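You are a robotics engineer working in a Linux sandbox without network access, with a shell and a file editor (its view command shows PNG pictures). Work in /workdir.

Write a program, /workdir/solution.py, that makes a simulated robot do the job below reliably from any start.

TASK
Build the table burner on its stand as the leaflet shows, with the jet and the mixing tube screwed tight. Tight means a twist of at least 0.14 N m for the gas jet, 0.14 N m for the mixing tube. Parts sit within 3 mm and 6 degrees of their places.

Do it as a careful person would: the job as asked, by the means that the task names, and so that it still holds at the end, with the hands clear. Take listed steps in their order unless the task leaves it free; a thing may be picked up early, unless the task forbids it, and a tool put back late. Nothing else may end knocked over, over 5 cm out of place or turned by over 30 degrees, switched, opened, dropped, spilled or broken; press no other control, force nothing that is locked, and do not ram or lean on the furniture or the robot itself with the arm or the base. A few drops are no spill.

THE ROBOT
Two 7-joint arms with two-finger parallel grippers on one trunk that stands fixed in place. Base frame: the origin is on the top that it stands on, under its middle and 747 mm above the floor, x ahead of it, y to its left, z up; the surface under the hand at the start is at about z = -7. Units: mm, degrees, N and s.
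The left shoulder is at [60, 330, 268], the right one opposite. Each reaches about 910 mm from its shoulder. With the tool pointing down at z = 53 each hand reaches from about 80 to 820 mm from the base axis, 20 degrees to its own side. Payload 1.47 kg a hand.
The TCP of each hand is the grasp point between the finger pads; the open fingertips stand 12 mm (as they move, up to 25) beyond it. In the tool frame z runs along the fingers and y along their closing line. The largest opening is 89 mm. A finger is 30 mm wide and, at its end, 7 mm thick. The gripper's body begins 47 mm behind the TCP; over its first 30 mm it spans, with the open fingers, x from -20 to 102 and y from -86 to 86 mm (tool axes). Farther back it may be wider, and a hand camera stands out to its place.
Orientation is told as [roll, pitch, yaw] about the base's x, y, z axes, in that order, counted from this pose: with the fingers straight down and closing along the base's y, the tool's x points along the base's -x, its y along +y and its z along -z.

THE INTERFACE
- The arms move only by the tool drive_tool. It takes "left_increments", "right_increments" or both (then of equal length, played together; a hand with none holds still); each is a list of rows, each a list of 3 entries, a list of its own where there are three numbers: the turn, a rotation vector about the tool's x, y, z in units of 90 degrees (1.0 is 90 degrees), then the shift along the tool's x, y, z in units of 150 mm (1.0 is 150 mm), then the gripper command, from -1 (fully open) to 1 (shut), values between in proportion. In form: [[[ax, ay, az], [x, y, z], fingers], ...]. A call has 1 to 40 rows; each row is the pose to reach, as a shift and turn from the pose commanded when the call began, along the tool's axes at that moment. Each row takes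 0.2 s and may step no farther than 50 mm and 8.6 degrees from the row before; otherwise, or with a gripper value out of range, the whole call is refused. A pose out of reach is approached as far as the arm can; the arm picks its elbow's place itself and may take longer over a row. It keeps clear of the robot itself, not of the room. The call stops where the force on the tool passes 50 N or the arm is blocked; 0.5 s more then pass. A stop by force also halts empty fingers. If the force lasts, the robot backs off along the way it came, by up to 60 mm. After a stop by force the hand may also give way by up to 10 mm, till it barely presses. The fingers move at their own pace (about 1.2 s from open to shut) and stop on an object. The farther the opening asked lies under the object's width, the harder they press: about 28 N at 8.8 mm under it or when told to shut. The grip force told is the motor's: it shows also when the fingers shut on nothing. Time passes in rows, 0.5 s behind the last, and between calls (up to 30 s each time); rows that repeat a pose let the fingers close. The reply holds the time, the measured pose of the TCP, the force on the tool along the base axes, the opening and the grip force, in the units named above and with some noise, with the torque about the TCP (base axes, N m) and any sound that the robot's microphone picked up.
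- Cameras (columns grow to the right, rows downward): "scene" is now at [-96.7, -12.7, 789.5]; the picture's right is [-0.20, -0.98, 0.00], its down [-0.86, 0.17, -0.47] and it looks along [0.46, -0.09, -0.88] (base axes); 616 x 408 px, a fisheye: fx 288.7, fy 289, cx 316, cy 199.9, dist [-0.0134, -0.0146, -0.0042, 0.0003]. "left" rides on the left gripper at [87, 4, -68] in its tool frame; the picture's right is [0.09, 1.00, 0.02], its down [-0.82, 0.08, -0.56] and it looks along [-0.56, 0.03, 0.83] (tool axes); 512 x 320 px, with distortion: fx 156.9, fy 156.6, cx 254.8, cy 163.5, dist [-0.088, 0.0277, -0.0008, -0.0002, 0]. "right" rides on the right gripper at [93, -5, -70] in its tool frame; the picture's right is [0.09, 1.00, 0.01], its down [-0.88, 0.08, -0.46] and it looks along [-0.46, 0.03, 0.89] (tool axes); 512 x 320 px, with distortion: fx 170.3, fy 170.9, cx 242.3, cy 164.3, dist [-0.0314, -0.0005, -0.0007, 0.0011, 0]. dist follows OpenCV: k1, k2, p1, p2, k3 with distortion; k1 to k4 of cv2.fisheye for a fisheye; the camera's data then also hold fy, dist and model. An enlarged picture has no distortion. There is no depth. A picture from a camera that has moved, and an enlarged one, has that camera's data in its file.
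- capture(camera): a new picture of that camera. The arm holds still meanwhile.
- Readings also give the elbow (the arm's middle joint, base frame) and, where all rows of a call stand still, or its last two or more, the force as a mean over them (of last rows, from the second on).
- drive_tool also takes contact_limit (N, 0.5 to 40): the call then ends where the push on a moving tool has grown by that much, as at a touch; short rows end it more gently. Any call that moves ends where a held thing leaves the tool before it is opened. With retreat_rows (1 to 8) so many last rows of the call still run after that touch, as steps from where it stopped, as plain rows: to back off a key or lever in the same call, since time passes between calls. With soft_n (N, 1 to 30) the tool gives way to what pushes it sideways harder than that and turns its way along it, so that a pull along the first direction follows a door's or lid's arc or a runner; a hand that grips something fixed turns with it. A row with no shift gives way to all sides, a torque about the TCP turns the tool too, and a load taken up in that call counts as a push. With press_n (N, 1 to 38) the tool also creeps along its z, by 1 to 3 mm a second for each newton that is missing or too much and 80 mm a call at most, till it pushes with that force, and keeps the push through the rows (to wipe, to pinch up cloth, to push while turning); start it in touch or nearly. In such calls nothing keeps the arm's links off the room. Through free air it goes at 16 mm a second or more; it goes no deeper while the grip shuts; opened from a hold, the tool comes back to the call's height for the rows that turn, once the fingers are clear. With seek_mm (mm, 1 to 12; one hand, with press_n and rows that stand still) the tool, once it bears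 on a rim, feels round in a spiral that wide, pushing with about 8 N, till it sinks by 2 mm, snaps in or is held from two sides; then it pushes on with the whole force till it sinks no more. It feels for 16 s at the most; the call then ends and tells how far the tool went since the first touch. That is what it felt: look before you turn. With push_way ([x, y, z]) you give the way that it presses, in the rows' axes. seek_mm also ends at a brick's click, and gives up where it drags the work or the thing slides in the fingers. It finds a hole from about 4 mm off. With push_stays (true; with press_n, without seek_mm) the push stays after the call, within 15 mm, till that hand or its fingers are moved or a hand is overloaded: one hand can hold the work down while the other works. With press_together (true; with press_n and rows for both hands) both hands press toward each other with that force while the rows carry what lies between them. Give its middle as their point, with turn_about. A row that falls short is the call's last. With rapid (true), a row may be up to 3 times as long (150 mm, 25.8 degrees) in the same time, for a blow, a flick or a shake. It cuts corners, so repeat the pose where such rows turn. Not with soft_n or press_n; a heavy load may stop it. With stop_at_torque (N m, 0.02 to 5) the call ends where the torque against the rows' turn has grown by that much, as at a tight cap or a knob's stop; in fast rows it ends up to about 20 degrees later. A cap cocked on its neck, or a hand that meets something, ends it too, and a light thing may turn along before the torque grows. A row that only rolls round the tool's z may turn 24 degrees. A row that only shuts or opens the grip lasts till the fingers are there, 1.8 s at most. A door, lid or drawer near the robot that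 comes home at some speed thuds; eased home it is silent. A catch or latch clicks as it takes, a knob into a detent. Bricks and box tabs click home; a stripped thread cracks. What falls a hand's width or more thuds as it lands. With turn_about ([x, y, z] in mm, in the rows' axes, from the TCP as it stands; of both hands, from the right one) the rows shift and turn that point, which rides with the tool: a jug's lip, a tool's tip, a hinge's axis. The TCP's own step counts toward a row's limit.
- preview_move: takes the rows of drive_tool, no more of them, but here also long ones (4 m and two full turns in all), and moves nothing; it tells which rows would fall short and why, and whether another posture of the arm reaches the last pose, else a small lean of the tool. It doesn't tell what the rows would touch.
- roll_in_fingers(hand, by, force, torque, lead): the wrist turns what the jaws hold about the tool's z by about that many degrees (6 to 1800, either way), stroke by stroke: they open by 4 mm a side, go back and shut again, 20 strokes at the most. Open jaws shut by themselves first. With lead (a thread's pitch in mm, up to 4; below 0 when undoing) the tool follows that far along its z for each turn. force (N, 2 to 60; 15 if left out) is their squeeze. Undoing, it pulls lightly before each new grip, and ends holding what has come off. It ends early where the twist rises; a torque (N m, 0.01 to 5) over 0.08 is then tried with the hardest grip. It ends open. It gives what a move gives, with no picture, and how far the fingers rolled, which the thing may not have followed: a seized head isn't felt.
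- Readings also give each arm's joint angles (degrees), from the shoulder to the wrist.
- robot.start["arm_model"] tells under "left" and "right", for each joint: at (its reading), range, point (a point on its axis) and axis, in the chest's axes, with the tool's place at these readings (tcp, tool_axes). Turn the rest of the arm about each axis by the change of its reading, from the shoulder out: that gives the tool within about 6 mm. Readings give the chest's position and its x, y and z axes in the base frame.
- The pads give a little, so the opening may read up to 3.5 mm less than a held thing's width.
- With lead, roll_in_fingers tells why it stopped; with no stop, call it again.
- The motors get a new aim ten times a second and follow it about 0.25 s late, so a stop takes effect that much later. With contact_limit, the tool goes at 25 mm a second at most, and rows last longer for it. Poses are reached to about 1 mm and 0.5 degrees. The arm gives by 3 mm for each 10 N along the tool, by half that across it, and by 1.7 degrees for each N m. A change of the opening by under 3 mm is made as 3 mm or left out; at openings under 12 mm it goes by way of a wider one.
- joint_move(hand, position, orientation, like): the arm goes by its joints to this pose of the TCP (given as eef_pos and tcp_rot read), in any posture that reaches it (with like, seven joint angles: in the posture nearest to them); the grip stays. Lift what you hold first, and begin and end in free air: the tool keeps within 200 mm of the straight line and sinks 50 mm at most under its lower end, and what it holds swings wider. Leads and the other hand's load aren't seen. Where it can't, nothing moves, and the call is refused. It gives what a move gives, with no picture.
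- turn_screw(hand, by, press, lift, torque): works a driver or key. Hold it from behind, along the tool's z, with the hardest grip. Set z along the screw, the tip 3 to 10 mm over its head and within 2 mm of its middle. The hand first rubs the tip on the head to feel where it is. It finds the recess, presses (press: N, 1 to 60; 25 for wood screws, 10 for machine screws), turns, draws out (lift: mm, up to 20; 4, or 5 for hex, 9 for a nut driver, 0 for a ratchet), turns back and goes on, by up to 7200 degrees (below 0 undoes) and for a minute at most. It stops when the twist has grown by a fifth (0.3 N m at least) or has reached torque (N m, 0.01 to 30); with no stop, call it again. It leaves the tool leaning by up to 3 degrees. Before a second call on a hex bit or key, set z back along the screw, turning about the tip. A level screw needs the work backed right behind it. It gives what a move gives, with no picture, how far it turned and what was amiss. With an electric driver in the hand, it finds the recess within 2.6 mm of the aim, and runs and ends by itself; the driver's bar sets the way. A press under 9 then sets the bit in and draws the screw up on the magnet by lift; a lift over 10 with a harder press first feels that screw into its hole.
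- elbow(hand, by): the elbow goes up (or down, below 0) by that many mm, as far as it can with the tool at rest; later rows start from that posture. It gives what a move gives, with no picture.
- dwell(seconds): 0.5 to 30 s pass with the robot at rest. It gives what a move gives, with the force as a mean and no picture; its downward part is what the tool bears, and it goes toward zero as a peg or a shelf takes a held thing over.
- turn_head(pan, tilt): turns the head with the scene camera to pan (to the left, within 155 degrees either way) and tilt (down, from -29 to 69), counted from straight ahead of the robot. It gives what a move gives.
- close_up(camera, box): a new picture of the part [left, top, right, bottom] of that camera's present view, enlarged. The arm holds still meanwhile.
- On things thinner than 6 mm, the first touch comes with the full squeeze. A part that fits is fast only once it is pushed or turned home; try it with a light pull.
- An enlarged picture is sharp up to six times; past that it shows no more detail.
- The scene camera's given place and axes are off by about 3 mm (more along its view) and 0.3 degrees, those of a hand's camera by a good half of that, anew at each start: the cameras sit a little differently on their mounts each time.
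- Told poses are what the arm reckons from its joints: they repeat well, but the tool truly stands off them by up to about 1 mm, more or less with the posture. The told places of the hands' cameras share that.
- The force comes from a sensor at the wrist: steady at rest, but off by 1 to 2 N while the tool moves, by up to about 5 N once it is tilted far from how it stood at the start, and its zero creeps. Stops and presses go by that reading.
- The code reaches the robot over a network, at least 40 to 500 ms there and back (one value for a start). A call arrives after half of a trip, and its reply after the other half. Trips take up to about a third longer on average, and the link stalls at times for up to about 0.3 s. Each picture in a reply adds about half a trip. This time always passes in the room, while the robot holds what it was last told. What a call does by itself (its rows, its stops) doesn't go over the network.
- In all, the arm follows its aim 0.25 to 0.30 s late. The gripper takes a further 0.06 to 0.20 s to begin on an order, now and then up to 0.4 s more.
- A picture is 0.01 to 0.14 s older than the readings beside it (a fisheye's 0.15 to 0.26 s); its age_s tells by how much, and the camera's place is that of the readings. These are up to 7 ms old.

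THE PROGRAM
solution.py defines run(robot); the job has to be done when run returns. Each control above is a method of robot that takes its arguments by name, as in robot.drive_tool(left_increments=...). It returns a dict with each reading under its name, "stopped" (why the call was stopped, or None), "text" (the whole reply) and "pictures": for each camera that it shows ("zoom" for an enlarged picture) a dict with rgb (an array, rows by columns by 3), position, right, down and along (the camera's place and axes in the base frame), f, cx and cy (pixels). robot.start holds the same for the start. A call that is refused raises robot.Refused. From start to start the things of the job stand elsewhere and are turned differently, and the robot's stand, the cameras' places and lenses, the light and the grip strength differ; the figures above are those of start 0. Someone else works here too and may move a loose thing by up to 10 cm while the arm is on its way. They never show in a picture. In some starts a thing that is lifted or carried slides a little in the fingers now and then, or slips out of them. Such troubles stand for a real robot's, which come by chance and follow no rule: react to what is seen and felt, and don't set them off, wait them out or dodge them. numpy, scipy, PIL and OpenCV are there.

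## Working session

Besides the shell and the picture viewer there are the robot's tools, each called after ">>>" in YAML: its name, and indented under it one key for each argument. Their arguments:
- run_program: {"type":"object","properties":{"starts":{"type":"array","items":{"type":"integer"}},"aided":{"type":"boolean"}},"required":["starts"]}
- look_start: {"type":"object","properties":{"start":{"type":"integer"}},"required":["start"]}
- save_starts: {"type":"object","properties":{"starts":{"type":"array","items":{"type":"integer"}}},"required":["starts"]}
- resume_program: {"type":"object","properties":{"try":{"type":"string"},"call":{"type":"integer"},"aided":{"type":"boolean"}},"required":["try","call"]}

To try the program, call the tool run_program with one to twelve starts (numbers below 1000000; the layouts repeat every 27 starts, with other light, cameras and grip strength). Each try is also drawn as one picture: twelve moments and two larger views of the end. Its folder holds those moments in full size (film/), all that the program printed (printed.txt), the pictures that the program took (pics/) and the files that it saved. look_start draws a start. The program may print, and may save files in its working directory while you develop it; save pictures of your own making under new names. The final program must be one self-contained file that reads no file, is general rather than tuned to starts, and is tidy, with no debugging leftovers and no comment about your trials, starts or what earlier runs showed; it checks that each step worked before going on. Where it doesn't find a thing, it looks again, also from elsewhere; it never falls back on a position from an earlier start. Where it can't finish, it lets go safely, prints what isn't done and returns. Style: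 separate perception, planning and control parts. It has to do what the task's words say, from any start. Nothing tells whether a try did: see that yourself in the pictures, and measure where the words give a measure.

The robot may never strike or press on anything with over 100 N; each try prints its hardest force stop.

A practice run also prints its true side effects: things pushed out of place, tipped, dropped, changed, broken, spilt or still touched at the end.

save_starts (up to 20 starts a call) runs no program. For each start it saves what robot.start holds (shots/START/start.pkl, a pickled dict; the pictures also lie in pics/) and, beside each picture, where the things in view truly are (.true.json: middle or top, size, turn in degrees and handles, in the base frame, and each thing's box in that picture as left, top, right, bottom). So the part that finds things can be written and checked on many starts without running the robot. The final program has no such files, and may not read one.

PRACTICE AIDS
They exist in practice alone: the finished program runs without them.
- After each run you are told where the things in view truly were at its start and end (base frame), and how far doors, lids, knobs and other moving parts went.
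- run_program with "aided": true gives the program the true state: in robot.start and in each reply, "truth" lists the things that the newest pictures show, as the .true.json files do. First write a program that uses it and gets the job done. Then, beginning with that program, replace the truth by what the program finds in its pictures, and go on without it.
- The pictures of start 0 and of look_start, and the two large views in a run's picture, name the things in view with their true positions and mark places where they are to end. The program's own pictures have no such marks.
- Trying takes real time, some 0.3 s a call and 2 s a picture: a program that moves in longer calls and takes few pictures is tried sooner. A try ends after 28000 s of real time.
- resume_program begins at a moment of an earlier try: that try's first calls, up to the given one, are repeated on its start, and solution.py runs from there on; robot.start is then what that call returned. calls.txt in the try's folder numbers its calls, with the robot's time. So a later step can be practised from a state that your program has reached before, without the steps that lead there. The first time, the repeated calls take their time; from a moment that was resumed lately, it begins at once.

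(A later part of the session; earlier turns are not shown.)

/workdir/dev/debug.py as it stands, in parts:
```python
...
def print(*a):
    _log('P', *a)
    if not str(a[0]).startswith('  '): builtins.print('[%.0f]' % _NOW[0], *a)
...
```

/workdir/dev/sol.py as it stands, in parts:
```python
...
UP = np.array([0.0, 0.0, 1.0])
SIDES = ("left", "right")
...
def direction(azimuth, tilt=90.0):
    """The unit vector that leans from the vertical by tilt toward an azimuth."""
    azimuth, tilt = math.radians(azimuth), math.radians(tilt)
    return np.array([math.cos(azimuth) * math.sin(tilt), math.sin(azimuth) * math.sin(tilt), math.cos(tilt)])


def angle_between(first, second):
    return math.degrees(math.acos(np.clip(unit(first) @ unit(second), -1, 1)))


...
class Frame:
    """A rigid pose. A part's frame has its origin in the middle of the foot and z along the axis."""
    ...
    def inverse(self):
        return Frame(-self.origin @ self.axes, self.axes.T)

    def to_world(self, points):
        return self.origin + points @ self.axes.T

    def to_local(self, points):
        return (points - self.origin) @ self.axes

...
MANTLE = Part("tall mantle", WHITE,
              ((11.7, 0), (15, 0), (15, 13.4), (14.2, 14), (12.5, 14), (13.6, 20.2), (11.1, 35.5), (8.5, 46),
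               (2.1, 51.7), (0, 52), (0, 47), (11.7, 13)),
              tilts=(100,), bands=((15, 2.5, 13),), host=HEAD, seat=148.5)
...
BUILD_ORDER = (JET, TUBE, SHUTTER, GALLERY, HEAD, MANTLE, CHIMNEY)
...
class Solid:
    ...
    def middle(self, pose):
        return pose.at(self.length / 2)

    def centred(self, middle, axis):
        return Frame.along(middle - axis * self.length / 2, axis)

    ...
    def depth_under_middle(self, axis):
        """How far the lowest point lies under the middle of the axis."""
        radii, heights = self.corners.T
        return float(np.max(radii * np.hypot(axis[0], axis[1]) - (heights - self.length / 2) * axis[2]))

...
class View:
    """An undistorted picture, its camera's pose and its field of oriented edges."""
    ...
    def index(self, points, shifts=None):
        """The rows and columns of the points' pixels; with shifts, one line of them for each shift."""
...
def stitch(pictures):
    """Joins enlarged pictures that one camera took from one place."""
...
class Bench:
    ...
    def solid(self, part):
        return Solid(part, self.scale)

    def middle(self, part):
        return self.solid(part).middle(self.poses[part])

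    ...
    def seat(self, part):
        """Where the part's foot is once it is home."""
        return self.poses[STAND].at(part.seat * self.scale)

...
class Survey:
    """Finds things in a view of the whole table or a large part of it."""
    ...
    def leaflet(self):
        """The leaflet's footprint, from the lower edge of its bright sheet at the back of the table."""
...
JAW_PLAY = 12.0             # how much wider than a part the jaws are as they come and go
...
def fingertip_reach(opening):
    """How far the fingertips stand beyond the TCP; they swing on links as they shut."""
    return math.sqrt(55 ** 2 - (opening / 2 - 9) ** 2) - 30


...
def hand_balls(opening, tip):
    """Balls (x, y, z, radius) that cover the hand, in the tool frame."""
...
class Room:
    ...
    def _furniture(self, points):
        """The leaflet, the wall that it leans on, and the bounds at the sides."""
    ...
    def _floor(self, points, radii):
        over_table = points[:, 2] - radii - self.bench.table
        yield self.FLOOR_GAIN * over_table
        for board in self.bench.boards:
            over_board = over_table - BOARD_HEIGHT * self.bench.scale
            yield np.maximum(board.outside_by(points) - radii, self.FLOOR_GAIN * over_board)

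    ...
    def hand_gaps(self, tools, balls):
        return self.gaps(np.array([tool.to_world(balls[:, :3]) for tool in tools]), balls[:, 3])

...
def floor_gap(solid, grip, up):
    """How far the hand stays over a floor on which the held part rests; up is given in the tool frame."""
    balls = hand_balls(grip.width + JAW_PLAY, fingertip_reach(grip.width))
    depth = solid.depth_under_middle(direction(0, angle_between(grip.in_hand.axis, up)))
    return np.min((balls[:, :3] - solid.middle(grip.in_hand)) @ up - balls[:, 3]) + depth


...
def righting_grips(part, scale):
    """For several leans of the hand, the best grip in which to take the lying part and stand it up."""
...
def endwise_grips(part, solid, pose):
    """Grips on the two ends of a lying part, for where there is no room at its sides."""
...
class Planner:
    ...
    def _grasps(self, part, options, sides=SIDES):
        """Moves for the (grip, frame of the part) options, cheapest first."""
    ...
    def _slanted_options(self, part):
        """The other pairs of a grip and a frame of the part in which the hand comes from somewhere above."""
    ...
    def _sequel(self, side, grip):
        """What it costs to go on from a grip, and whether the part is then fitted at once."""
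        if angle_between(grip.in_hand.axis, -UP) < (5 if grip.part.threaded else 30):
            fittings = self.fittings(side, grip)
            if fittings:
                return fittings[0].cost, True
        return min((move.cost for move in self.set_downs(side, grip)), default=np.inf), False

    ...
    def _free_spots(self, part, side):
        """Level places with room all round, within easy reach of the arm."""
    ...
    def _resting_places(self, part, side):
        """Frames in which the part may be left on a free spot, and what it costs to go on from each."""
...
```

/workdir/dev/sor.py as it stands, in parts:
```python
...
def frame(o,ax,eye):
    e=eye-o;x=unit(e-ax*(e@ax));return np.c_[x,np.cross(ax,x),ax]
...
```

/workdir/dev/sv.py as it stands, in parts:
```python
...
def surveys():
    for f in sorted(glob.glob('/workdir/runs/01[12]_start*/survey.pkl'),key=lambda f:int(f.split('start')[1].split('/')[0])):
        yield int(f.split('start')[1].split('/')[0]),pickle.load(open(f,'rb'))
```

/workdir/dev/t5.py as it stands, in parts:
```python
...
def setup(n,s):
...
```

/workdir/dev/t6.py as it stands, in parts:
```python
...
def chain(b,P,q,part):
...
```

```bash
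cd /workdir/dev && sed -n 150,502p src/40_planning.py
```

```text
        """The least gap, up to far, for each line of balls."""
        points = centres.reshape(-1, 3)
        radii = np.broadcast_to(radii, centres.shape[:-1]).ravel()
        gaps = np.min([*self._furniture(points), *self._robot(points)], axis=0) - radii
        gaps = np.min([gaps, *self._floor(points, radii)], axis=0, initial=far)
        for solid, pose in self.things:
            apart = np.linalg.norm(points - solid.middle(pose), axis=1) - solid.extent
            near = apart - radii < gaps
            gaps[near] = np.minimum(gaps[near], solid.distance(pose, points[near]) - radii[near])
        return gaps.reshape(len(centres), -1).min(1)

    def hand_gaps(self, tools, balls):
        return self.gaps(np.array([tool.to_world(balls[:, :3]) for tool in tools]), balls[:, 3])

    def arm_gaps(self, chain, postures, balls):
        """The least gap of arm and hand in each posture, counting the arm's own shoulder housing."""
        points, axes, tool_axes = chain.forward(postures)
        links = np.stack([points[:, 2], points[:, 6]] + [points[:, 3] + share * (points[:, 4] - points[:, 3])
                                                         for share in np.linspace(0, 1, 5)], 1)
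        hand = points[:, -1:] + balls[:, :3] @ tool_axes.transpose(0, 2, 1)
        centres, radii = np.concatenate([links, hand], 1), np.r_[[62.0] * links.shape[1], balls[:, 3]]
        housing = chain.shoulder - 70 * axes[:, 1] * chain.axes[0, 2]
        own = np.min(np.linalg.norm(centres - housing[:, None], axis=2) - radii, axis=1) - self.BASE_RADIUS
        return np.minimum(self.gaps(centres, radii), own)


@dataclass
class Grip:
    """How the jaws hold a part."""
    part: Part
    width: float
    in_hand: Frame          # the part's frame in the tool frame
    cost: float = 0.0
    for_fitting: bool = False


@dataclass
class Move:
    """Go by the joints to the entry, and from there in a straight line to the goal."""
    side: str
    posture: np.ndarray
    entry: Frame
    goal: Frame
    cost: float
    grip: Grip = None


def crowding(gaps):
    """What it costs to work with so little room."""
    return np.where(gaps > 0, 8 * np.exp(-np.maximum(gaps, 0) / 5) + np.exp(-np.maximum(gaps, 0) / 25), np.inf)


def grip_from_above(part, scale, band, offset=0):
    """The grip along the axis, which may lie off the pads' middle."""
    radius, low, _ = scale * np.array(band)
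    foot = low + fingertip_reach(2 * radius)
    return Grip(part, 2 * radius, Frame.along((offset, 0, foot), -UP, (1, 0, 0)), 0.15 * abs(offset), True)


def floor_gap(solid, grip, up):
    """How far the hand stays over a floor on which the held part rests; up is given in the tool frame."""
    balls = hand_balls(grip.width + JAW_PLAY, fingertip_reach(grip.width))
    depth = solid.depth_under_middle(direction(0, angle_between(grip.in_hand.axis, up)))
    return np.min((balls[:, :3] - solid.middle(grip.in_hand)) @ up - balls[:, 3]) + depth


def release_height(gap):
    """How far over the floor a part has to be let go, where the fingers reach lower than it does."""
    return np.clip(1.5 - gap, 0, 6)


def slanted_grips(part, scale, slant):
    """Grips in which the axis crosses the pads at a slant, with a long enough line of contact."""
    solid, axis = Solid(part, scale), -direction(0, slant)
    for band, offset, bite in itertools.product(part.bands, (-10, -5, 0, 5, 10), (4, 8, 14, 22)):
        radius, low, high = scale * np.array(band)
        tip = fingertip_reach(2 * radius)
        in_hand = Frame.along(np.array([offset, 0, tip - bite]) - axis * (low + high) / 2, axis, (1e-3, 0, -1))
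        x, _, z = in_hand.to_world(np.arange(low, high)[:, None] * UP).T
        contact = np.sum((abs(x) < PAD_HALF_WIDTH - 1) & (z < tip - 1) & (z > tip - PAD_LENGTH))
        balls = hand_balls(2 * radius, tip)
        play = min(np.min(solid.distance(in_hand.shifted(error * axis), balls[:, :3]) - balls[:, 3])
                   for error in (-2.5, 2.5))
        if contact >= 7 and play > -0.5:
            grip = Grip(part, 2 * radius, in_hand, 18 / contact + 2 / bite)
            if abs(slant) < 90:
                grip.cost += np.interp(floor_gap(solid, grip, axis), (-5.5, -4, 2.5), (6, 2, 0))
            yield grip


def righting_grips(part, scale):
    """For several leans of the hand, the best grip in which to take the lying part and stand it up."""
    solid = Solid(part, scale)
    for lean, sign in itertools.product(RIGHTING_LEANS, (-1, 1)):
        up = -direction(0, -sign * lean)
        yield from sorted(slanted_grips(part, scale, sign * (part.tilts[0] - lean)),
                          key=lambda grip: grip.cost + crowding(Room.FLOOR_GAIN * floor_gap(solid, grip, up)))[:1]


def endwise_grips(part, solid, pose):
    """Grips on the two ends of a lying part, for where there is no room at its sides."""
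    tilt, way = angle_between(pose.axis, UP), unit(pose.axis * (1, 1, 0))
    ahead, behind = (solid.depth_under_middle(direction(0, 90 + sign * tilt)) for sign in (1, -1))
    width, centre = ahead + behind, solid.middle(pose) + way * (ahead - behind) / 2
    grips = []
    for sign, lean, offset, bite in itertools.product((-1, 1), (-25, 0, 25), (-7, 0, 7), (3, 8)):
        tool = Frame.along(centre, turn_about(way, lean) @ -UP, sign * np.cross(way, UP))
        tool = tool.shifted(tool.axes @ (offset, 0, bite - fingertip_reach(min(width, FULL_OPENING))))
        grips.append(Grip(part, width, tool.inverse() @ pose, 4 + 0.15 * abs(offset) + 2 / bite))
    return grips if width + JAW_PLAY < FULL_OPENING else []


class Planner:
    """Chooses moves from the bench as it is known and the postures in which the arms stand."""
    STAND_OFF, TRAVEL_GAP = 55.0, 22.0

    def __init__(self, bench, chains, postures):
        self.bench, self.chains, self.postures = bench, chains, postures
        self._places = {}

    def room(self, *without):
        return Room(self.bench, [chain.shoulder for chain in self.chains.values()], without)

    def _moves(self, side, entries, goals, costs, balls, room, most=None):
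        """The moves that this arm can make, cheapest first, each with the index of its goal."""
        chain = self.chains[side]
        options = [(k, seed) for k in np.argsort(costs)[:most] if np.isfinite(costs[k])
                   for seed in chain.seeds(goals[k])]
        if not options:
            return []
        indices, seeds = zip(*options)
        at_goal, goal_strain = chain.solve([goals[k] for k in indices], seeds)
        at_entry, entry_strain = chain.solve([entries[k] for k in indices], at_goal)
        totals = np.take(costs, indices) + np.maximum(goal_strain, entry_strain)
        totals += np.linalg.norm((at_entry - self.postures(side)) * (1, 1, 1, 1, 1, 1, 0.5), axis=1) / 200
        totals[abs(at_entry - at_goal).max(1) > 50] = np.inf
        alive = np.flatnonzero(np.isfinite(totals))
        if len(alive):
            totals[alive] += 0.5 * crowding(room.arm_gaps(chain, at_goal[alive], balls[balls[:, 3] > 0]))
            totals[alive] += 0.5 * crowding(room.arm_gaps(chain, at_entry[alive], balls))
        moves = {}
        for option in np.argsort(totals):
            k = indices[option]
            if np.isfinite(totals[option]) and k not in moves:
                moves[k] = Move(side, at_entry[option], entries[k], goals[k], totals[option])
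        return list(moves.items())

    def _visits(self, side, tools, balls, room):
        return dict(self._moves(side, tools, tools, crowding(room.hand_gaps(tools, balls) - 10), balls, room))

    def viewpoints(self, side, tools):
        """Ways to bring the open hand to any of the tool frames, best first."""
        balls = hand_balls(FULL_OPENING, fingertip_reach(FULL_OPENING))
        return list(self._visits(side, tools, balls, self.room()).values())

    def _grasps(self, part, options, sides=SIDES):
        """Moves for the (grip, frame of the part) options, cheapest first."""
        solid, room, found = self.bench.solid(part), self.room(part), []
        for width in {grip.width for grip, _ in options}:
            grips, frames = zip(*(option for option in options if option[0].width == width))
            tip = fingertip_reach(width)
            balls = hand_balls(width + JAW_PLAY, tip)
            goals = [frame @ grip.in_hand.inverse() for grip, frame in zip(grips, frames)]
            overlaps = [tip - solid.middle(grip.in_hand)[2] + solid.depth_under_middle(grip.in_hand.axis)
                        for grip in grips]
            entries = [goal.shifted(-goal.axis * (overlap + self.STAND_OFF)) for goal, overlap in zip(goals, overlaps)]
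            gaps = np.min([room.hand_gaps([goal.shifted(share * (entry.origin - goal.origin))
                                           for goal, entry in zip(goals, entries)], balls)
                           for share in (0, 0.3, 0.65)], axis=0)
            costs = crowding(gaps) + [grip.cost + 4 * abs(goal.axes[2, 1]) for grip, goal in zip(grips, goals)]
            cheapest = {(frames[k], *np.round(goals[k].axes, 2).flat): k for k in np.argsort(-costs)}
            costs[np.setdiff1d(range(len(costs)), list(cheapest.values()))] = np.inf
            for side in sides:
                found += [replace(move, grip=grips[k]) for k, move in
                          self._moves(side, entries, goals, costs, balls, room)]
        return sorted(found, key=lambda move: move.cost)

    def _straight_options(self, part):
        """The pairs of a grip and a frame of the part in which the hand comes down along the part's axis."""
        pose = self.bench.poses[part]
        grips = [grip_from_above(part, self.bench.scale, part.bands[0], offset) for offset in (0, -7, 7)]
        return list(itertools.product(grips, rolled(pose, 10))) if angle_between(pose.axis, UP) < 12 else []

    def _slanted_options(self, part):
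        """The other pairs of a grip and a frame of the part in which the hand comes from somewhere above."""
        pose, solid = self.bench.poses[part], self.bench.solid(part)
        if is_standing(pose):
            frames, leans, options = rolled(pose, 20), (12, 25, 45, 63), []
        else:
            frames = [end.facing(turn_about(end.axis, flip + roll) @ UP)
                      for end in [pose] + [solid.reversed(pose)] * part.reversible
                      for flip in (0, 180) for roll in (-15, 0, 15)]
            leans = (-25, -12, 0, *RIGHTING_LEANS)
            options = [(grip, pose) for grip in endwise_grips(part, solid, pose)]
        for lean, sign in itertools.product(leans, (-1, 1)):
            slant = sign * (angle_between(pose.axis, UP) - lean)
            options += itertools.product(slanted_grips(part, self.bench.scale, slant), frames)
        return [(grip, frame) for grip, frame in options if (frame.axes @ grip.in_hand.axes[2])[2] < -0.35]

    def grasps(self, part):
        """Ways to take the part, best first: so that it can be fitted, or else put down better."""
        plans = self._plans(part, self._straight_options(part))
        if not any(plan.cost < 8 for plan in plans):
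            plans += self._plans(part, self._slanted_options(part))
        return sorted(plans, key=lambda plan: plan.cost)

    def _plans(self, part, options):
        """The better grasps among the options, with the cost of what follows them added."""
        plans, sequels = [], {}
        for move in self._grasps(part, options):
            if len(plans) > 8 and move.cost + 3 > min(plan.cost for plan in plans) and not move.grip.for_fitting:
                break
            kind = (move.side, move.grip.width, *np.round(move.grip.in_hand.axis, 2))
            if kind not in sequels:
                sequels[kind] = self._sequel(move.side, move.grip)
            cost, for_fitting = sequels[kind]
            if np.isfinite(cost):
                plans.append(replace(move, cost=move.cost + cost, grip=replace(move.grip, for_fitting=for_fitting)))
        return plans

    def _sequel(self, side, grip):
        """What it costs to go on from a grip, and whether the part is then fitted at once."""
        if angle_between(grip.in_hand.axis, -UP) < (5 if grip.part.threaded else 30):
            fittings = self.fittings(side, grip)
            if fittings:
                return fittings[0].cost, True
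        return min((move.cost for move in self.set_downs(side, grip)), default=np.inf), False

    def _screwing_grip(self, part):
        return grip_from_above(part, self.bench.scale, max(part.bands))

    def screw_holds(self, part):
        """Ways to bring the jaws round the widest wall of a part that stands on its thread."""
        upright = Frame(np.r_[self.bench.middle(part.host)[:2], self.bench.poses[part].origin[2]])
        return self._grasps(part, [(self._screwing_grip(part), frame) for frame in rolled(upright, 10)])

    def in_the_sweep(self, part):
        """The loose parts that the hand would brush while it screws this one."""
        bench, grip = self.bench, self._screwing_grip(part)
        balls = hand_balls(grip.width + JAW_PLAY, fingertip_reach(grip.width))
        swept = np.array([(frame @ grip.in_hand.inverse()).to_world(balls[:, :3])
                          for frame in rolled(Frame(bench.seat(part)), 10)])
        later = [other for other in BUILD_ORDER[BUILD_ORDER.index(part) + 1:] if other in bench.poses]
        return [other for other in later
                if np.min(bench.solid(other).distance(bench.poses[other], swept) - balls[:, 3]) < 5]

    def _placings(self, side, grip, frames, rise, margin, further_costs=0.0):
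        """Moves that bring the held part down to any of the frames, cheapest first."""
        room = self.room(grip.part)
        balls = hand_balls(grip.width + JAW_PLAY, fingertip_reach(grip.width))
        goals = [frame @ grip.in_hand.inverse() for frame in frames]
        drops = release_height(np.array([np.min(goal.to_world(balls[:, :3])[:, 2] - balls[:, 3]) for goal in goals])
                               - self.bench.ground(np.array([frame.origin for frame in frames])))
        goals = [goal.shifted(drop * UP) for goal, drop in zip(goals, drops)]
        entries = [goal.shifted(rise * UP) for goal in goals]
        gaps = np.minimum(room.hand_gaps(goals, balls),
                          room.hand_gaps([goal.shifted(-self.STAND_OFF * goal.axis) for goal in goals], balls))
        costs = crowding(gaps - margin) + 0.4 * drops + further_costs
        return [move for _, move in self._moves(side, entries, goals, costs, balls, room, most=100)]

    def _free_spots(self, part, side):
        """Level places with room all round, within easy reach of the arm."""
        bench = self.bench
        spots = grid_around(np.array([330.0, 0, 0]), 450, 15)
        spots = spots[spots[:, 0] > 170]
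        spots[:, 2] = bench.ground(spots)
        reach = np.linalg.norm((spots - self.chains[side].shoulder)[:, :2], axis=1)
        costs = 0.2 * abs(reach - 380) - self.room(part).gaps((spots + 25 * UP)[:, None], 0, far=100)
        costs[np.linalg.norm(spots - bench.poses[STAND].origin, axis=1) < 165] += 100
        for board in bench.boards:
            costs[abs(board.outside_by(spots)) < 45] += 100
        chosen = []
        for _ in range(4):
            chosen.append(spots[np.argmin(costs)])
            costs[np.linalg.norm(spots - chosen[-1], axis=1) < 60] += 100
        return chosen

    def _resting_places(self, part, side):
        """Frames in which the part may be left on a free spot, and what it costs to go on from each."""
        solid, scale, spots = self.bench.solid(part), self.bench.scale, self._free_spots(part, side)
        standing, grip = [], grip_from_above(part, scale, part.bands[0])
        for frames in (rolled(Frame(spot), 20) for spot in spots):
            for move in self._grasps(part, [(grip, frame) for frame in frames])[:1]:
                standing += [(frame, move.cost) for frame in frames]
        places = standing + [(solid.reversed(frame), cost + 30) for frame, cost in standing]
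        lying = [solid.centred(spot + solid.depth_under_middle(axis) * UP, axis).facing(UP)
                 for spot in spots for axis in (direction(yaw, part.tilts[0]) for yaw in range(0, 360, 20))]
        for grip in righting_grips(part, scale):
            for onward in self._leavings(side, grip, standing)[:1]:
                places += [(move.goal @ grip.in_hand, move.cost + onward.cost + 1)
                           for move in self._grasps(part, [(grip, frame) for frame in lying], [side])[:30]]
        return places

    def _leavings(self, side, grip, places):
        """Moves that leave the held part in any of the places, with the hand on the side that its x points to."""
        grip = replace(grip, in_hand=grip.in_hand.facing((1e-3, 0, -1)))
        places = [(frame, cost) for frame, cost in places if (frame.axes @ grip.in_hand.axes[2])[2] < 0]
        if not places:
            return []
        frames, costs = zip(*places)
        return self._placings(side, grip, frames, 45, 2, costs)

    def set_downs(self, side, grip):
        """Ways to stand the held part on a free spot, or else to leave it so that it is easy to stand up."""
        key = (grip.part, side, *(pose for _, pose in self.bench.others(grip.part)))
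        if key not in self._places:
            self._places[key] = self._resting_places(grip.part, side)
        return self._leavings(side, grip, self._places[key])

    def fittings(self, side, grip, toward=None):
        """Ways to lower the held part onto its seat; with toward, so that one of its holes faces that way."""
        seat = Frame(self.bench.seat(grip.part))
        frames = rolled(seat, 10)
        if toward is not None:
            frames = [seat.facing(turn_about(UP, angle) @ toward) for angle in range(0, 360, 90)]
        headroom = 20 + self.bench.solid(grip.part).length / 4
        return self._placings(side, grip, frames, self.bench.burner_top() + headroom - seat.origin[2], -8)

    def way_out(self, tool, balls, way, *without):
        """The nearest pose along that way in which the hand is well clear, or else the clearest."""
        tools = [tool.shifted(distance * way) for distance in range(50, 140, 20)]
        return tools[np.argmax(np.minimum(self.room(*without).hand_gaps(tools, balls), self.TRAVEL_GAP + 8))]

    def _passable(self, chain, start, goal, balls, room, least):
        steps = np.linspace(start, goal, math.ceil(abs(goal - start).max() / 2.5) + 2)
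        tcps = chain.forward(steps)[0][:, -1]
        detour = np.linalg.norm(tcps - np.linspace(tcps[0], tcps[-1], len(tcps)), axis=1).max()
        if detour > 150 or tcps[:, 2].min() < min(tcps[0, 2], tcps[-1, 2]) - 30:
            return False
        gaps = room.arm_gaps(chain, steps, balls)
        from_ends = np.minimum(gaps[0] + 2 * np.arange(len(gaps)), gaps[-1] + 2 * np.arange(len(gaps))[::-1])
        return bool(np.all(gaps >= np.minimum(from_ends - 6, least)))

    def route(self, side, goal, balls, *without):
        """Postures that lead to the goal in joint moves, with up to two stopovers."""
        chain, room, start = self.chains[side], self.room(*without), self.postures(side)
        ends = [start, goal, (start + goal) / 2]
        shifts = np.array([(0, 0, 70), (0, 0, 160), (0, 0, 260), (-80, 0, 110), (120, 0, 110)])
        raised = [(chain.tool(end).shifted(shift), end) for end in ends
                  for shift in (*shifts, -70 * chain.tool(end).axis)]
        stopovers = list(chain.solve(*zip(*raised))[0])
        stopovers += [np.r_[swing, PARK_POSTURE[1:], end[6]] for swing in (35, 70) for end in ends]
        stopovers = list(itertools.compress(stopovers, room.arm_gaps(chain, stopovers, balls) > self.TRAVEL_GAP))
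        nodes = [start, goal] + stopovers
        paths = [(0, *via, 1) for count in range(3) for via in itertools.permutations(range(2, len(nodes)), count)]
        paths.sort(key=lambda path: sum(20 + np.linalg.norm(nodes[a] - nodes[b]) for a, b in zip(path, path[1:])))
        passable = functools.cache(lambda a, b, least: self._passable(chain, nodes[a], nodes[b], balls, room, least))
        for least, path in itertools.product((self.TRAVEL_GAP, 6), paths):
            if all(passable(a, b, least) for a, b in zip(path, path[1:])):
                return [nodes[k] for k in path[1:]]
        raise NoWay(f"the {side} arm has no clear way")
```

```bash
cd /workdir/runs && awk -F'[][]' '$2>=1195 && $2<=1262' 022_start106/log.txt | grep -v "  \. \|review\|inspect_seat" | cut -c1-165 | head -20; cd /workdir/dev; python3 -c "
from PIL import Image; import glob
f=sorted(glob.glob('../runs/022_start106/film/*')); print(f[-3:]); Image.open(f[-1]).save('/tmp/o.png')"
```

```text
[1196]  LOC112 inspect clay burner head score 0.77 foot [450.91 407.09  -2.69] d [-0.29 -0.26 -1.72] az 22 tilt 0.6 dang 0.6
[1196]  ANY 0.77 [450.9  407.06  -2.74] az 24 tilt 0.6
[1203]   T clay burner head [450.0, 406.0, 58.0] tilt 0
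[1207]   T clay burner head [450.0, 407.0, 218.0] tilt 0
[1207]  CARRIED [ 4.  0. -4.  0. -1.  0.  1.]
[1213]   T clay burner head [344.0, 88.0, 178.0] tilt 1
[1216]   T clay burner head [250.0, 22.0, 163.0] tilt 0
[1216]  SWING-LOADED [-31.  -3.  30.  -0.  12.   1.  -9.] dist 1
[1218]   T clay burner head [250.0, 21.0, 164.0] tilt 0
[1218]  CARRIED [-0.  0.  0. -0.  0.  0. -0.]
[1219]  LOC113 <genexpr> clay burner head score 0.70 foot [249.52  20.77 151.9 ] d [-1.19  0.36 -1.91] az -7 tilt 0.0 dang 0.2
[1219]  INHAND [-0.89 -0.   39.41] [ -0.35   0.18 -57.3 ]
[1219]  LOC114 inspect_mouth pierced gallery score 0.76 foot [251.44  21.41  93.33] d [-0.06  0.28 -0.31] az -172 tilt 0.3 dang 0.3
[1221]   T clay burner head [252.0, 22.0, 152.0] tilt 0
[1221]  LOC115 <genexpr> clay burner head score 0.64 foot [251.98  21.65 139.45] d [-0.39 -0.07  0.26] az -167 tilt 0.5 dang 0.1
[1221]  INHAND [-1.2   0.24 39.15] [ -0.35   0.23 -57.3 ]
[1221]  LOC116 inspect_mouth pierced gallery score 0.69 foot [251.31  21.13  93.43] d [-0.2   0.02 -0.21] az 178 tilt 0.3 dang 0.3
[1223]   T clay burner head [251.0, 22.0, 143.0] tilt 0
[1227]   T clay burner head [252.0, 21.0, 130.0] tilt 0
[1234]  FIND tall mantle [ 411.88 -162.04    7.75] az 105 tilt 89.0 0.35 1.9s
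['../runs/022_start106/film/09_1504s.png', '../runs/022_start106/film/10_1757s.png', '../runs/022_start106/film/11_1960s.png']
```

View /tmp/o.png

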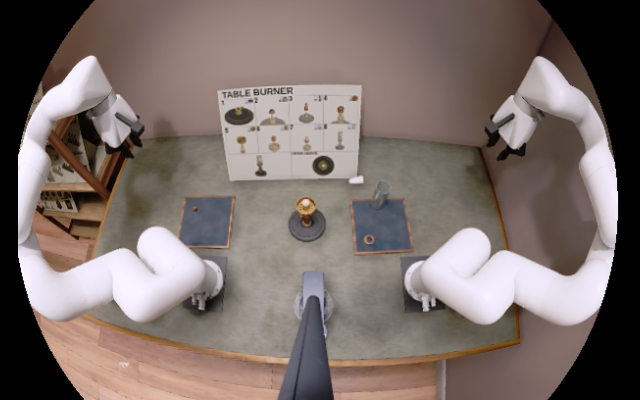

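```bash
cd /workdir/dev && cat t5.py | head -40; echo ------; cat t6.py; sed -n 1,150p src/40_planning.py | sed -n '1,48p;108,150p'; awk -F'[][]' '$2>=1234 && $2<=1262' ../runs/022_start106/log.txt | grep "LOC\|GRASPS" | cut -c1-160
```

```text
from sol import *
from sv import surveys
import time,pickle,sys
np.set_printoptions(precision=0,suppress=True,linewidth=200)
GT=pickle.load(open('gt.pkl','rb'))
def setup(n,s):
    v=View(stitch(s['z4']));T={t['name']:t for t in s['truth']}
    b=Bench();b.scale=T['burner stand']['size'][0]/124;b.table=T['burner stand']['foot_top_z'][0]
    L=T['table burner leaflet'];b.leaflet=Slab(Frame(np.r_[L['centre'][:2],b.table],turn_about(UP,L['yaw']+90)),L['size'][1],L['size'][0])
    b.boards=[Slab(Frame(np.r_[B['centre'][:2],b.table],turn_about(UP,B['yaw'])),200*b.scale,200*b.scale) for B in [x for x in s['truth'] if 'board' in x['name']][-2:]]
    off=np.r_[(GT[n,STAND.name][0]-T['burner stand']['centre'])[:2],0]
    S=Survey(v,b)
    for part in (STAND,)+BUILD_ORDER:
        t=T[part.name];a=GT[n,part.name][1];a=direction(math.degrees(math.atan2(a[1],a[0])),t['tilt']);so=b.solid(part);c=np.array(t['centre'],float)
        lvl=c[2]-so.depth_under_middle(a)-b.table
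        if abs(lvl)<2: c[2]-=lvl
        elif abs(lvl-10*b.scale)<2: c[2]-=lvl-10*b.scale
        b.poses[part]=so.centred(c,a);S.account_for(part,Frame.along(*GT[n,part.name]))
    for part in (RING,PEG): b.poses[part]=max(S.sightings(part,[0]),key=lambda x:x.score).pose.shifted(-off)
    st=s['start'];ch={sd:Chain(st['arm_model'][sd],Frame(np.array(st['chest position']))) for sd in SIDES}
    q={sd:np.array(s[sd][sd+'_joint angles']) for sd in SIDES}
    return b,Planner(b,ch,q.get),q
if __name__=='__main__':
  for n,s in itertools.islice(surveys(),int(sys.argv[1]),None,2):
    b,P,q=setup(n,s);line=[]
    for part in BUILD_ORDER:
        t0=time.time();m=next(iter(P.grasps(part)),None);t1=time.time()
        if m is None: print(n,part.name,'NONE',round(t1-t0,1));continue
        rs=[]
        if 1:
            try: r=len(P.route(m.side,m.posture,hand_balls(89,12)))
            except Setback: r='X'
        old=dict(b.poses);b.built=list(BUILD_ORDER[:BUILD_ORDER.index(part)])
        f=P.fittings(m.side,m.grip) if m.grip.for_fitting else P.set_downs(m.side,m.grip)
        sw=P.in_the_sweep(part) if part.threaded else []
        b.poses[part]=Frame(b.seat(part))
        sh=f' sh{P.screw_holds(part)[0].cost:.1f}' if part.threaded else ''
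        b.built.append(part)
        if sw: print(n,part.name,'SWEEP',[p.name for p in sw])
        if m.grip.for_fitting and m.cost<5.5 and r!='X' and f: line.append(f'{m.side[0]}{m.cost:.1f}/{f[0].cost:.1f}{sh}');continue
------
# planner chain simulation: layouts' own poses (mode 0) or random drops (mode 1)
from t5 import *
def chain(b,P,q,part):
    out=[];q0=dict(q)
    for k in range(5):
        t=time.time();ms=P.grasps(part);t=time.time()-t
        m=None
        for c in ms[:8]:
            try: P.route(c.side,c.posture,hand_balls(89,12));m=c;break
            except Setback: pass
        if m is None: out.append(f'NONE({len(ms)})');break
        ew='E' if abs(m.grip.in_hand.axis[1])>.3 else ''
        out.append(f'{m.side[0]}{ew} c{m.cost:.1f} w{m.grip.width:.0f} s{angle_between(m.grip.in_hand.axis,-UP):.0f} l{angle_between(m.goal.axis,-UP)*np.sign(m.goal.axes[2,0]+1e-3):.0f} {t:.0f}s')
        if m.grip.for_fitting: break
        q[m.side]=m.posture
        sd=P.set_downs(m.side,m.grip)
        if not sd: out.append('NOSD');break
        b.poses[part]=sd[0].goal@m.grip.in_hand;q[m.side]=sd[0].posture
        out[-1]+=f' >{angle_between(b.poses[part].axis,UP):.0f}({sd[0].cost:.1f})'
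    else: out.append('LOOP')
    q.update(q0);return ' | '.join(out)
if __name__=='__main__':
  rng=np.random.default_rng(int(sys.argv[1]))
  for n,s in itertools.islice(surveys(),int(sys.argv[1]),None,2):
    b,P,q=setup(n,s)
    if sys.argv[2]=='0':
      for part in BUILD_ORDER:
        if not is_standing(b.poses[part]): print(n,part.name[-7:],chain(b,P,q,part),flush=True)
        b.poses[part]=Frame(b.seat(part));b.built.append(part)
    else:
        i=rng.integers(7);part=BUILD_ORDER[i];so=b.solid(part)
        for p in BUILD_ORDER[:i]: b.poses[p]=Frame(b.seat(p));b.built.append(p)
        while 1:
            tilt=rng.choice(part.tilts+((180,) if part is SHUTTER else ()));a=direction(rng.uniform(0,360),tilt)
            c=np.array([rng.uniform(120,600),rng.uniform(-550,550),0.]);c[2]=b.ground(c)+so.depth_under_middle(a)+.3
            pose=so.centred(c,a)
            if P.room(part).gaps(solid_balls(so,pose.shifted(2*UP))[None,:,:3],0)[0]>0: break
        b.poses[part]=pose
        print(n,part.name[-7:],c,tilt,chain(b,P,q,part),flush=True)
# ----------------------------------------------------------------------------------------------
# Planning: grasps, places, postures and routes that keep the arm clear of everything.
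# ----------------------------------------------------------------------------------------------

FULL_OPENING = 89.0
JAW_PLAY = 12.0             # how much wider than a part the jaws are as they come and go
PAD_HALF_WIDTH, PAD_LENGTH = 15.0, 38.0
PARK_POSTURE = (35, -50, -42, 128, -30, 95)
RIGHTING_LEANS = (12, 19, 25, 32, 45, 55, 63)       # of the hand, toward the top end of a lying part


def fingertip_reach(opening):
    """How far the fingertips stand beyond the TCP; they swing on links as they shut."""
    return math.sqrt(55 ** 2 - (opening / 2 - 9) ** 2) - 30


def finger_points(opening, tip):
    """Points on the edges and faces of both fingers, in the tool frame."""
    section = [(thickness, back) for back in (0, 5) for thickness in (0, 7)]
    section += [(thickness, back) for back in (11, 20, 30, 40, 52) for thickness in (0, 15)]
    return np.array([(x, side * (opening / 2 + thickness), tip - back) for side in (-1, 1)
                     for x in np.linspace(-PAD_HALF_WIDTH, PAD_HALF_WIDTH, 5) for thickness, back in section])


@functools.lru_cache
def hand_balls(opening, tip):
    """Balls (x, y, z, radius) that cover the hand, in the tool frame."""
    knuckles = [(x, side * (opening / 2 + out), z, 18) for side in (-1, 1) for x in (-6, 6)
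                for out, z in ((12, -35), (26, -50), (26, -70), (12, -90))]
    palm = [(0, y, -76, 28) for y in (-25, 0, 25)]
    camera = [(x, 0, z, 27) for x, z in ((45, -76), (68, -70), (88, -64), (88, -84), (70, -110), (50, -130))]
    body = [(0, 0, z, 58) for z in (-125, -165, -205)]
    return np.r_[np.pad(finger_points(opening, tip), ((0, 0), (0, 1))), knuckles, palm, camera, body]


def solid_balls(solid, pose):
    """Balls that cover a held part."""
    rings = [(radius * math.cos(angle), radius * math.sin(angle), height)
             for share in (0, 0.33, 0.67) for radius, height in solid.corners + share * solid.sides
             for angle in np.radians(range(0, 360, 45))]
    return np.pad(pose.to_world(np.unique(np.round(np.array(rings) / 4) * 4, axis=0)), ((0, 0), (0, 1)))


def tool_for_look(mount, point, yaw, lean, distance):
    """The tool frame from which the hand camera sees the point past the fingers."""
    axes = Frame.along(point, -UP, -direction(yaw)).axes @ turn_about((0, 1, 0), lean)
    return Frame(point - axes @ (mount.origin + distance * direction(180, 30)), axes)

        strain = np.exp(-np.maximum(room, 0) / 12).sum(1) + 0.15 / (agility + 1e-6)
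        strain += (postures[:, 2] / 100) ** 2 + (postures[:, 4] / 130) ** 2
        good = (np.linalg.norm(misses, axis=1) < 0.004) & (room.min(1) > 0) & (agility > 0.08)
        return postures, np.where(good, strain, np.inf)


class Room:
    """Distances to all that the arm must not touch."""
    FLOOR_GAIN = 5.0        # heights are known well, so a gap over the table or a board counts this many times
    SIDE_ROOM = 340.0       # how far the arms may go outward of their shoulders
    MAST_RADIUS, BASE_RADIUS, PLATE_SIDE = 90.0, 72.0, 160.0

    def __init__(self, bench, shoulders, without=()):
        self.bench, self.shoulders, self.things = bench, shoulders, bench.others(*without)

    def _furniture(self, points):
        """The leaflet, the wall that it leans on, and the bounds at the sides."""
        leaflet = self.bench.leaflet
        x, y, z = leaflet.frame.to_local(points).T
        slope = unit((-LEAFLET_HEIGHT, 0.9 * LEAFLET_DEPTH))
        yield np.max([slope[0] * (x + leaflet.depth / 2) + slope[1] * z, abs(y) - leaflet.width / 2,
                      z - LEAFLET_HEIGHT * leaflet.width], axis=0)
        corners = leaflet.frame.to_world(np.array([(leaflet.depth, side * leaflet.width, 0) for side in (-1, 1)]) / 2)
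        yield np.max(corners[:, 0] - 0.15 * abs(points[:, 1:2] - corners[:, 1]), axis=1) - points[:, 0]
        yield abs(self.shoulders[0][1]) + self.SIDE_ROOM - abs(points[:, 1])

    def _robot(self, points):
        """The camera mast, which leans back, and the arms' columns on their plates."""
        yield np.hypot(points[:, 0] + 0.25 * points[:, 2], points[:, 1]) - self.MAST_RADIUS
        for shoulder in self.shoulders:
            offset = points - shoulder
            yield np.maximum(np.linalg.norm(offset[:, :2], axis=1), offset[:, 2]) - self.BASE_RADIUS
            yield np.maximum(abs(offset[:, :2]).max(1) - self.PLATE_SIDE / 2, self.FLOOR_GAIN * points[:, 2])

    def _floor(self, points, radii):
        over_table = points[:, 2] - radii - self.bench.table
        yield self.FLOOR_GAIN * over_table
        for board in self.bench.boards:
            over_board = over_table - BOARD_HEIGHT * self.bench.scale
            yield np.maximum(board.outside_by(points) - radii, self.FLOOR_GAIN * over_board)

    def gaps(self, centres, radii, far=60.0):
        """The least gap, up to far, for each line of balls."""
[1234]  GRASPS tall mantle 0 0.4s None
[1248]  LOC118 review_burner burner stand score 0.79 foot [250.98  21.86  -3.73] d [-0.46  0.72  0.46] az -127 tilt 0.1 dang 0.1
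[1248]  LOC119 inspect_seat tall mantle score 0.21 foot [252.01  21.17 134.86] d [ 0.67 -0.53  0.7 ] az 156 tilt 0.9 dang 0.9
[1248]  LOC120 inspect_seat clay burner head score 0.84 foot [253.41  21.14 121.39] d [ 2.61 -0.72  3.54] az -1 tilt 0.8 dang 0.8
[1258]  LOC121 inspect tall mantle score 0.76 foot [ 410.5  -164.86   11.06] d [ 3.15 -2.41 -1.34] az 94 tilt 100.0 dang 15.4
[1258]  GRASPS tall mantle 0 0.5s None
```

```bash
cd /workdir/dev && export OMP_NUM_THREADS=1 OPENBLAS_NUM_THREADS=1 && cat > t9.py <<'E'
from t6 import *
import json
from PIL import Image
np.set_printoptions(precision=1)
n,s=next((n,s) for n,s in surveys() if n%27==25)
b,P,q=setup(n,s)
print('true leaflet',b.leaflet.frame.origin,b.leaflet.frame.axes[:,0],b.leaflet.depth,b.leaflet.width,b.scale,b.table)
v=View(stitch(s['z4']));l=Survey(v,b).leaflet();print('seen',l.frame.origin,l.frame.axes[:,0],l.depth,l.width)
for p in BUILD_ORDER[:5]: b.poses[p]=Frame(b.seat(p));b.built.append(p)
so=b.solid(MANTLE);a=direction(94,100)
b.poses[MANTLE]=so.centred(np.array([408.5,-140,b.table+so.depth_under_middle(a)]),a)
print('local',b.leaflet.frame.to_local(b.middle(MANTLE))+(b.leaflet.depth/2,b.leaflet.width/2,0))
print(chain(b,P,q,MANTLE))
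b.poses[MANTLE]=so.centred(np.array([408.5,-140,b.table+so.depth_under_middle(a)]),a)
room=P.room(MANTLE)
for g in endwise_grips(MANTLE,so,b.poses[MANTLE]):
    goal=b.poses[MANTLE]@g.in_hand.inverse(); balls=hand_balls(g.width+JAW_PLAY,fingertip_reach(g.width)); pts=goal.to_world(balls[:,:3])
    print(goal.axis,goal.axes[:,0],goal.origin,'furn',np.array([np.min(x-balls[:,3]) for x in room._furniture(pts)]),np.argmin(next(room._furniture(pts))-balls[:,3]),'floor',np.array([x.min() for x in room._floor(pts,balls[:,3])]),'all',room.hand_gaps([goal],balls))
E
python3 t9.py
```

```text
true leaflet [512.  80.  -4.] [1.  0.1 0. ] 202.0 440.0 0.9354838709677419 -4.0
seen [525.7  82.6  -4. ] [ 1.  0. -0.] 202.6251793766159 442.4130554074583
local [-13.9   5.7  11.8]
r c47.7 w28 s112 l-12 3s >180(35.0) | r c36.8 w28 s168 l12 2s >180(33.3) | r c36.0 w28 s168 l12 2s >180(33.3) | r c36.0 w28 s168 l12 2s >180(33.3) | r c36.0 w28 s168 l12 2s >180(33.3) | LOOP
[ 0.4  0.  -0.9] [-0.9 -0.1 -0.4] [ 406.7 -141.3   28.5] furn [  4.3 185.5 451.1] 70 floor [ 28.4 335.1  57.2] all [-2.8]
[ 0.4  0.  -0.9] [-0.9 -0.1 -0.4] [ 408.8 -141.2   23.9] furn [  0.1 183.4 451.2] 70 floor [  5.7 335.   55.5] all [-4.5]
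[ 0.4  0.  -0.9] [-0.9 -0.1 -0.4] [ 400.3 -141.8   25.5] furn [  8.  191.7 450.6] 70 floor [ 13.6 335.3  50.8] all [-7.]
[ 0.4  0.  -0.9] [-0.9 -0.1 -0.4] [ 402.4 -141.6   21. ] furn [  3.8 189.6 450.8] 70 floor [ -9.1 335.2  47.1] all [-9.1]
[ 0.4  0.  -0.9] [-0.9 -0.1 -0.4] [ 394.  -142.2   22.5] furn [ 11.7 198.  450.2] 70 floor [ -1.2 335.5  42.6] all [-10.7]
[ 0.4  0.  -0.9] [-0.9 -0.1 -0.4] [ 396.1 -142.1   18. ] furn [  7.5 195.9 450.3] 70 floor [-23.9 335.4  32.3] all [-23.9]
[-0. -0. -1.] [-1.  -0.1  0. ] [ 415.6 -140.7   27.3] furn [ -1.6 149.9 453.7] 70 floor [ 43.9 334.   59.8] all [-1.6]
[-0. -0. -1.] [-1.  -0.1  0. ] [ 415.6 -140.7   22.3] furn [ -4.3 149.9 453.7] 70 floor [ 18.9 334.   59.8] all [-4.3]
[-0. -0. -1.] [-1.  -0.1  0. ] [ 408.6 -141.2   27.3] furn [  4.3 156.8 453.2] 70 floor [ 43.9 334.2  52.8] all [4.3]
[-0. -0. -1.] [-1.  -0.1  0. ] [ 408.6 -141.2   22.3] furn [  1.6 156.8 453.2] 70 floor [ 18.9 334.2  52.8] all [1.6]
[-0. -0. -1.] [-1.  -0.1  0. ] [ 401.6 -141.7   27.3] furn [ 10.1 163.7 452.7] 70 floor [ 43.9 334.5  46.1] all [7.9]
[-0. -0. -1.] [-1.  -0.1  0. ] [ 401.6 -141.7   22.3] furn [  7.4 163.7 452.7] 70 floor [ 18.9 334.5  45.8] all [7.4]
[-0.4 -0.  -0.9] [-0.9 -0.1  0.4] [ 423.2 -140.2   22.5] furn [-26.6  56.7 455.8] 165 floor [ -1.2 332.7  59.6] all [-26.6]
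[-0.4 -0.  -0.9] [-0.9 -0.1  0.4] [ 421.  -140.3   18. ] furn [-27.3  58.9 455.6] 165 floor [-23.9 332.8  57.4] all [-27.3]
[-0.4 -0.  -0.9] [-0.9 -0.1  0.4] [ 416.8 -140.6   25.5] furn [-19.7  63.1 455.3] 165 floor [ 13.6 332.9  53.2] all [-19.7]
[-0.4 -0.  -0.9] [-0.9 -0.1  0.4] [ 414.7 -140.8   21. ] furn [-20.4  65.2 455.2] 165 floor [ -9.1 333.   51.1] all [-20.4]
[-0.4 -0.  -0.9] [-0.9 -0.1  0.4] [ 410.5 -141.    28.5] furn [-12.7  69.4 454.9] 165 floor [ 28.4 333.2  46.9] all [-12.7]
[-0.4 -0.  -0.9] [-0.9 -0.1  0.4] [ 408.4 -141.2   23.9] furn [-13.4  71.4 454.7] 165 floor [  5.7 333.2  44.8] all [-13.4]
[ 0.4  0.  -0.9] [0.9 0.1 0.4] [ 394.  -142.2   22.5] furn [ 11.7 150.2 450.2] 56 floor [ -1.2 335.5  42.6] all [-10.7]
[ 0.4  0.  -0.9] [0.9 0.1 0.4] [ 396.1 -142.1   18. ] furn [  7.5 148.1 450.3] 56 floor [-23.9 335.4  42.8] all [-23.9]
[ 0.4  0.  -0.9] [0.9 0.1 0.4] [ 400.3 -141.8   25.5] furn [  8.  143.9 450.6] 56 floor [ 13.6 335.3  50.8] all [-7.]
[ 0.4  0.  -0.9] [0.9 0.1 0.4] [ 402.4 -141.6   21. ] furn [  3.8 141.8 450.8] 56 floor [ -9.1 335.2  49.1] all [-9.1]
[ 0.4  0.  -0.9] [0.9 0.1 0.4] [ 406.7 -141.3   28.5] furn [  4.3 137.6 451.1] 56 floor [ 28.4 335.1  57.2] all [-2.8]
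[ 0.4  0.  -0.9] [0.9 0.1 0.4] [ 408.8 -141.2   23.9] furn [  0.1 135.6 451.2] 56 floor [  5.7 335.   55.5] all [-4.5]
[-0. -0. -1.] [ 1.   0.1 -0. ] [ 401.6 -141.7   27.3] furn [-31.2 107.8 452.7] 161 floor [ 43.9 334.5  46.1] all [-31.2]
[-0. -0. -1.] [ 1.   0.1 -0. ] [ 401.6 -141.7   22.3] furn [-32.9 107.8 452.7] 161 floor [ 18.9 334.5  45.8] all [-32.9]
[-0. -0. -1.] [ 1.   0.1 -0. ] [ 408.6 -141.2   27.3] furn [-33.1 100.9 453.2] 161 floor [ 43.9 334.2  52.8] all [-33.1]
[-0. -0. -1.] [ 1.   0.1 -0. ] [ 408.6 -141.2   22.3] furn [-33.1 100.9 453.2] 161 floor [ 18.9 334.2  52.8] all [-33.1]
[-0. -0. -1.] [ 1.   0.1 -0. ] [ 415.6 -140.7   27.3] furn [-33.2  94.  453.7] 161 floor [ 43.9 334.   59.8] all [-33.2]
[-0. -0. -1.] [ 1.   0.1 -0. ] [ 415.6 -140.7   22.3] furn [-33.2  94.  453.7] 161 floor [ 18.9 334.   59.8] all [-33.2]
[-0.4 -0.  -0.9] [ 0.9  0.1 -0.4] [ 410.5 -141.    28.5] furn [-33.6  69.4 454.9] 162 floor [ 28.4 333.2  46.9] all [-33.6]
[-0.4 -0.  -0.9] [ 0.9  0.1 -0.4] [ 408.4 -141.2   23.9] furn [-33.5  71.4 454.7] 162 floor [  5.7 333.2  44.8] all [-33.5]
[-0.4 -0.  -0.9] [ 0.9  0.1 -0.4] [ 416.8 -140.6   25.5] furn [-33.7  63.1 455.3] 162 floor [ 13.6 332.9  53.2] all [-33.7]
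[-0.4 -0.  -0.9] [ 0.9  0.1 -0.4] [ 414.7 -140.8   21. ] furn [-33.7  65.2 455.2] 162 floor [ -9.1 333.   51.1] all [-33.7]
[-0.4 -0.  -0.9] [ 0.9  0.1 -0.4] [ 423.2 -140.2   22.5] furn [-33.8  56.7 455.8] 162 floor [ -1.2 332.7  59.6] all [-33.8]
[-0.4 -0.  -0.9] [ 0.9  0.1 -0.4] [ 421.  -140.3   18. ] furn [-33.8  58.9 455.6] 162 floor [-23.9 332.8  57.4] all [-33.8]
```

```bash
cd /workdir/dev && export OMP_NUM_THREADS=1 OPENBLAS_NUM_THREADS=1 && python3 - <<'E'
s=open('t9.py').read()
s=s[:s.index("print(chain(b,P,q,MANTLE))")]+'''
for side in SIDES:
    print(side,np.array(P._free_spots(MANTLE,side)))
    pl=P._resting_places(MANTLE,side); print(collections.Counter((round(angle_between(f.axis,UP)),round(c)) for f,c in pl))
    print([(round(angle_between(g.in_hand.axis,-UP)),round(g.cost,1),round(floor_gap(so,g,g.in_hand.axis),1)) for g in righting_grips(MANTLE,b.scale)])
for m in P._grasps(MANTLE,P._slanted_options(MANTLE))[:12]: print(m.side,round(m.cost,1),m.grip.width,m.grip.in_hand.axis,P._sequel(m.side,m.grip))
'''
open('t9.py','w').write(s)
E
python3 t9.py
```

```text
true leaflet [512.  80.  -4.] [1.  0.1 0. ] 202.0 440.0 0.9354838709677419 -4.0
seen [525.7  82.6  -4. ] [ 1.  0. -0.] 202.6251793766159 442.4130554074583
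local [-13.9   5.7  11.8]
left [[450. 405.  -4.]
 [405. 450.  -4.]
 [495. 450.  -4.]
 [315. 180.  -4.]]
Counter({(0, 3): 54, (180, 33): 54, (0, 2): 18, (180, 32): 18})
[(88, np.float64(8.3), np.float64(-50.7)), (88, np.float64(8.3), np.float64(-109.7)), (81, np.float64(8.3), np.float64(-32.9)), (81, np.float64(8.3), np.float64(-98.3)), (75, np.float64(8.0), np.float64(-23.7)), (75, np.float64(8.0), np.float64(-93.5)), (68, np.float64(8.0), np.float64(-18.9)), (68, np.float64(8.0), np.float64(-80.4)), (55, np.float64(3.0), np.float64(0.9)), (55, np.float64(8.0), np.float64(-53.7)), (45, np.float64(3.0), np.float64(0.9)), (45, np.float64(8.0), np.float64(-31.9)), (37, np.float64(3.2), np.float64(1.0)), (37, np.float64(8.0), np.float64(-14.2))]
right [[ 420. -450.   -4.]
 [ 450. -330.   -4.]
 [ 450. -390.   -4.]
 [ 450. -270.   -4.]]
Counter({(0, 3): 72, (180, 33): 72})
[(88, np.float64(8.3), np.float64(-50.7)), (88, np.float64(8.3), np.float64(-109.7)), (81, np.float64(8.3), np.float64(-32.9)), (81, np.float64(8.3), np.float64(-98.3)), (75, np.float64(8.0), np.float64(-23.7)), (75, np.float64(8.0), np.float64(-93.5)), (68, np.float64(8.0), np.float64(-18.9)), (68, np.float64(8.0), np.float64(-80.4)), (55, np.float64(3.0), np.float64(0.9)), (55, np.float64(8.0), np.float64(-53.7)), (45, np.float64(3.0), np.float64(0.9)), (45, np.float64(8.0), np.float64(-31.9)), (37, np.float64(3.2), np.float64(1.0)), (37, np.float64(8.0), np.float64(-14.2))]
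left 10.5 50.407561141814014 [-0.   1.   0.2] (inf, False)
right 11.0 50.407561141814014 [-0.   1.   0.2] (inf, False)
right 12.4 28.064516129032256 [0.9 0.  0.4] (inf, False)
left 12.6 28.064516129032256 [-0.9 -0.   0.4] (np.float64(35.976583057927265), False)
right 12.7 28.064516129032256 [-0.9 -0.   0.4] (np.float64(35.01050596578217), False)
left 12.9 28.064516129032256 [0.9 0.  0.4] (inf, False)
right 14.1 28.064516129032256 [0.8 0.  0.6] (np.float64(39.38330327731725), False)
right 14.2 28.064516129032256 [1.  0.  0.2] (inf, False)
right 14.2 28.064516129032256 [-0.8 -0.   0.6] (np.float64(34.627297320271744), False)
left 14.3 28.064516129032256 [-1.  -0.   0.2] (np.float64(35.89800552596001), False)
right 14.5 28.064516129032256 [0.9 0.  0.4] (inf, False)
right 14.5 28.064516129032256 [-1.  -0.   0.2] (np.float64(36.852777346427054), False)
```

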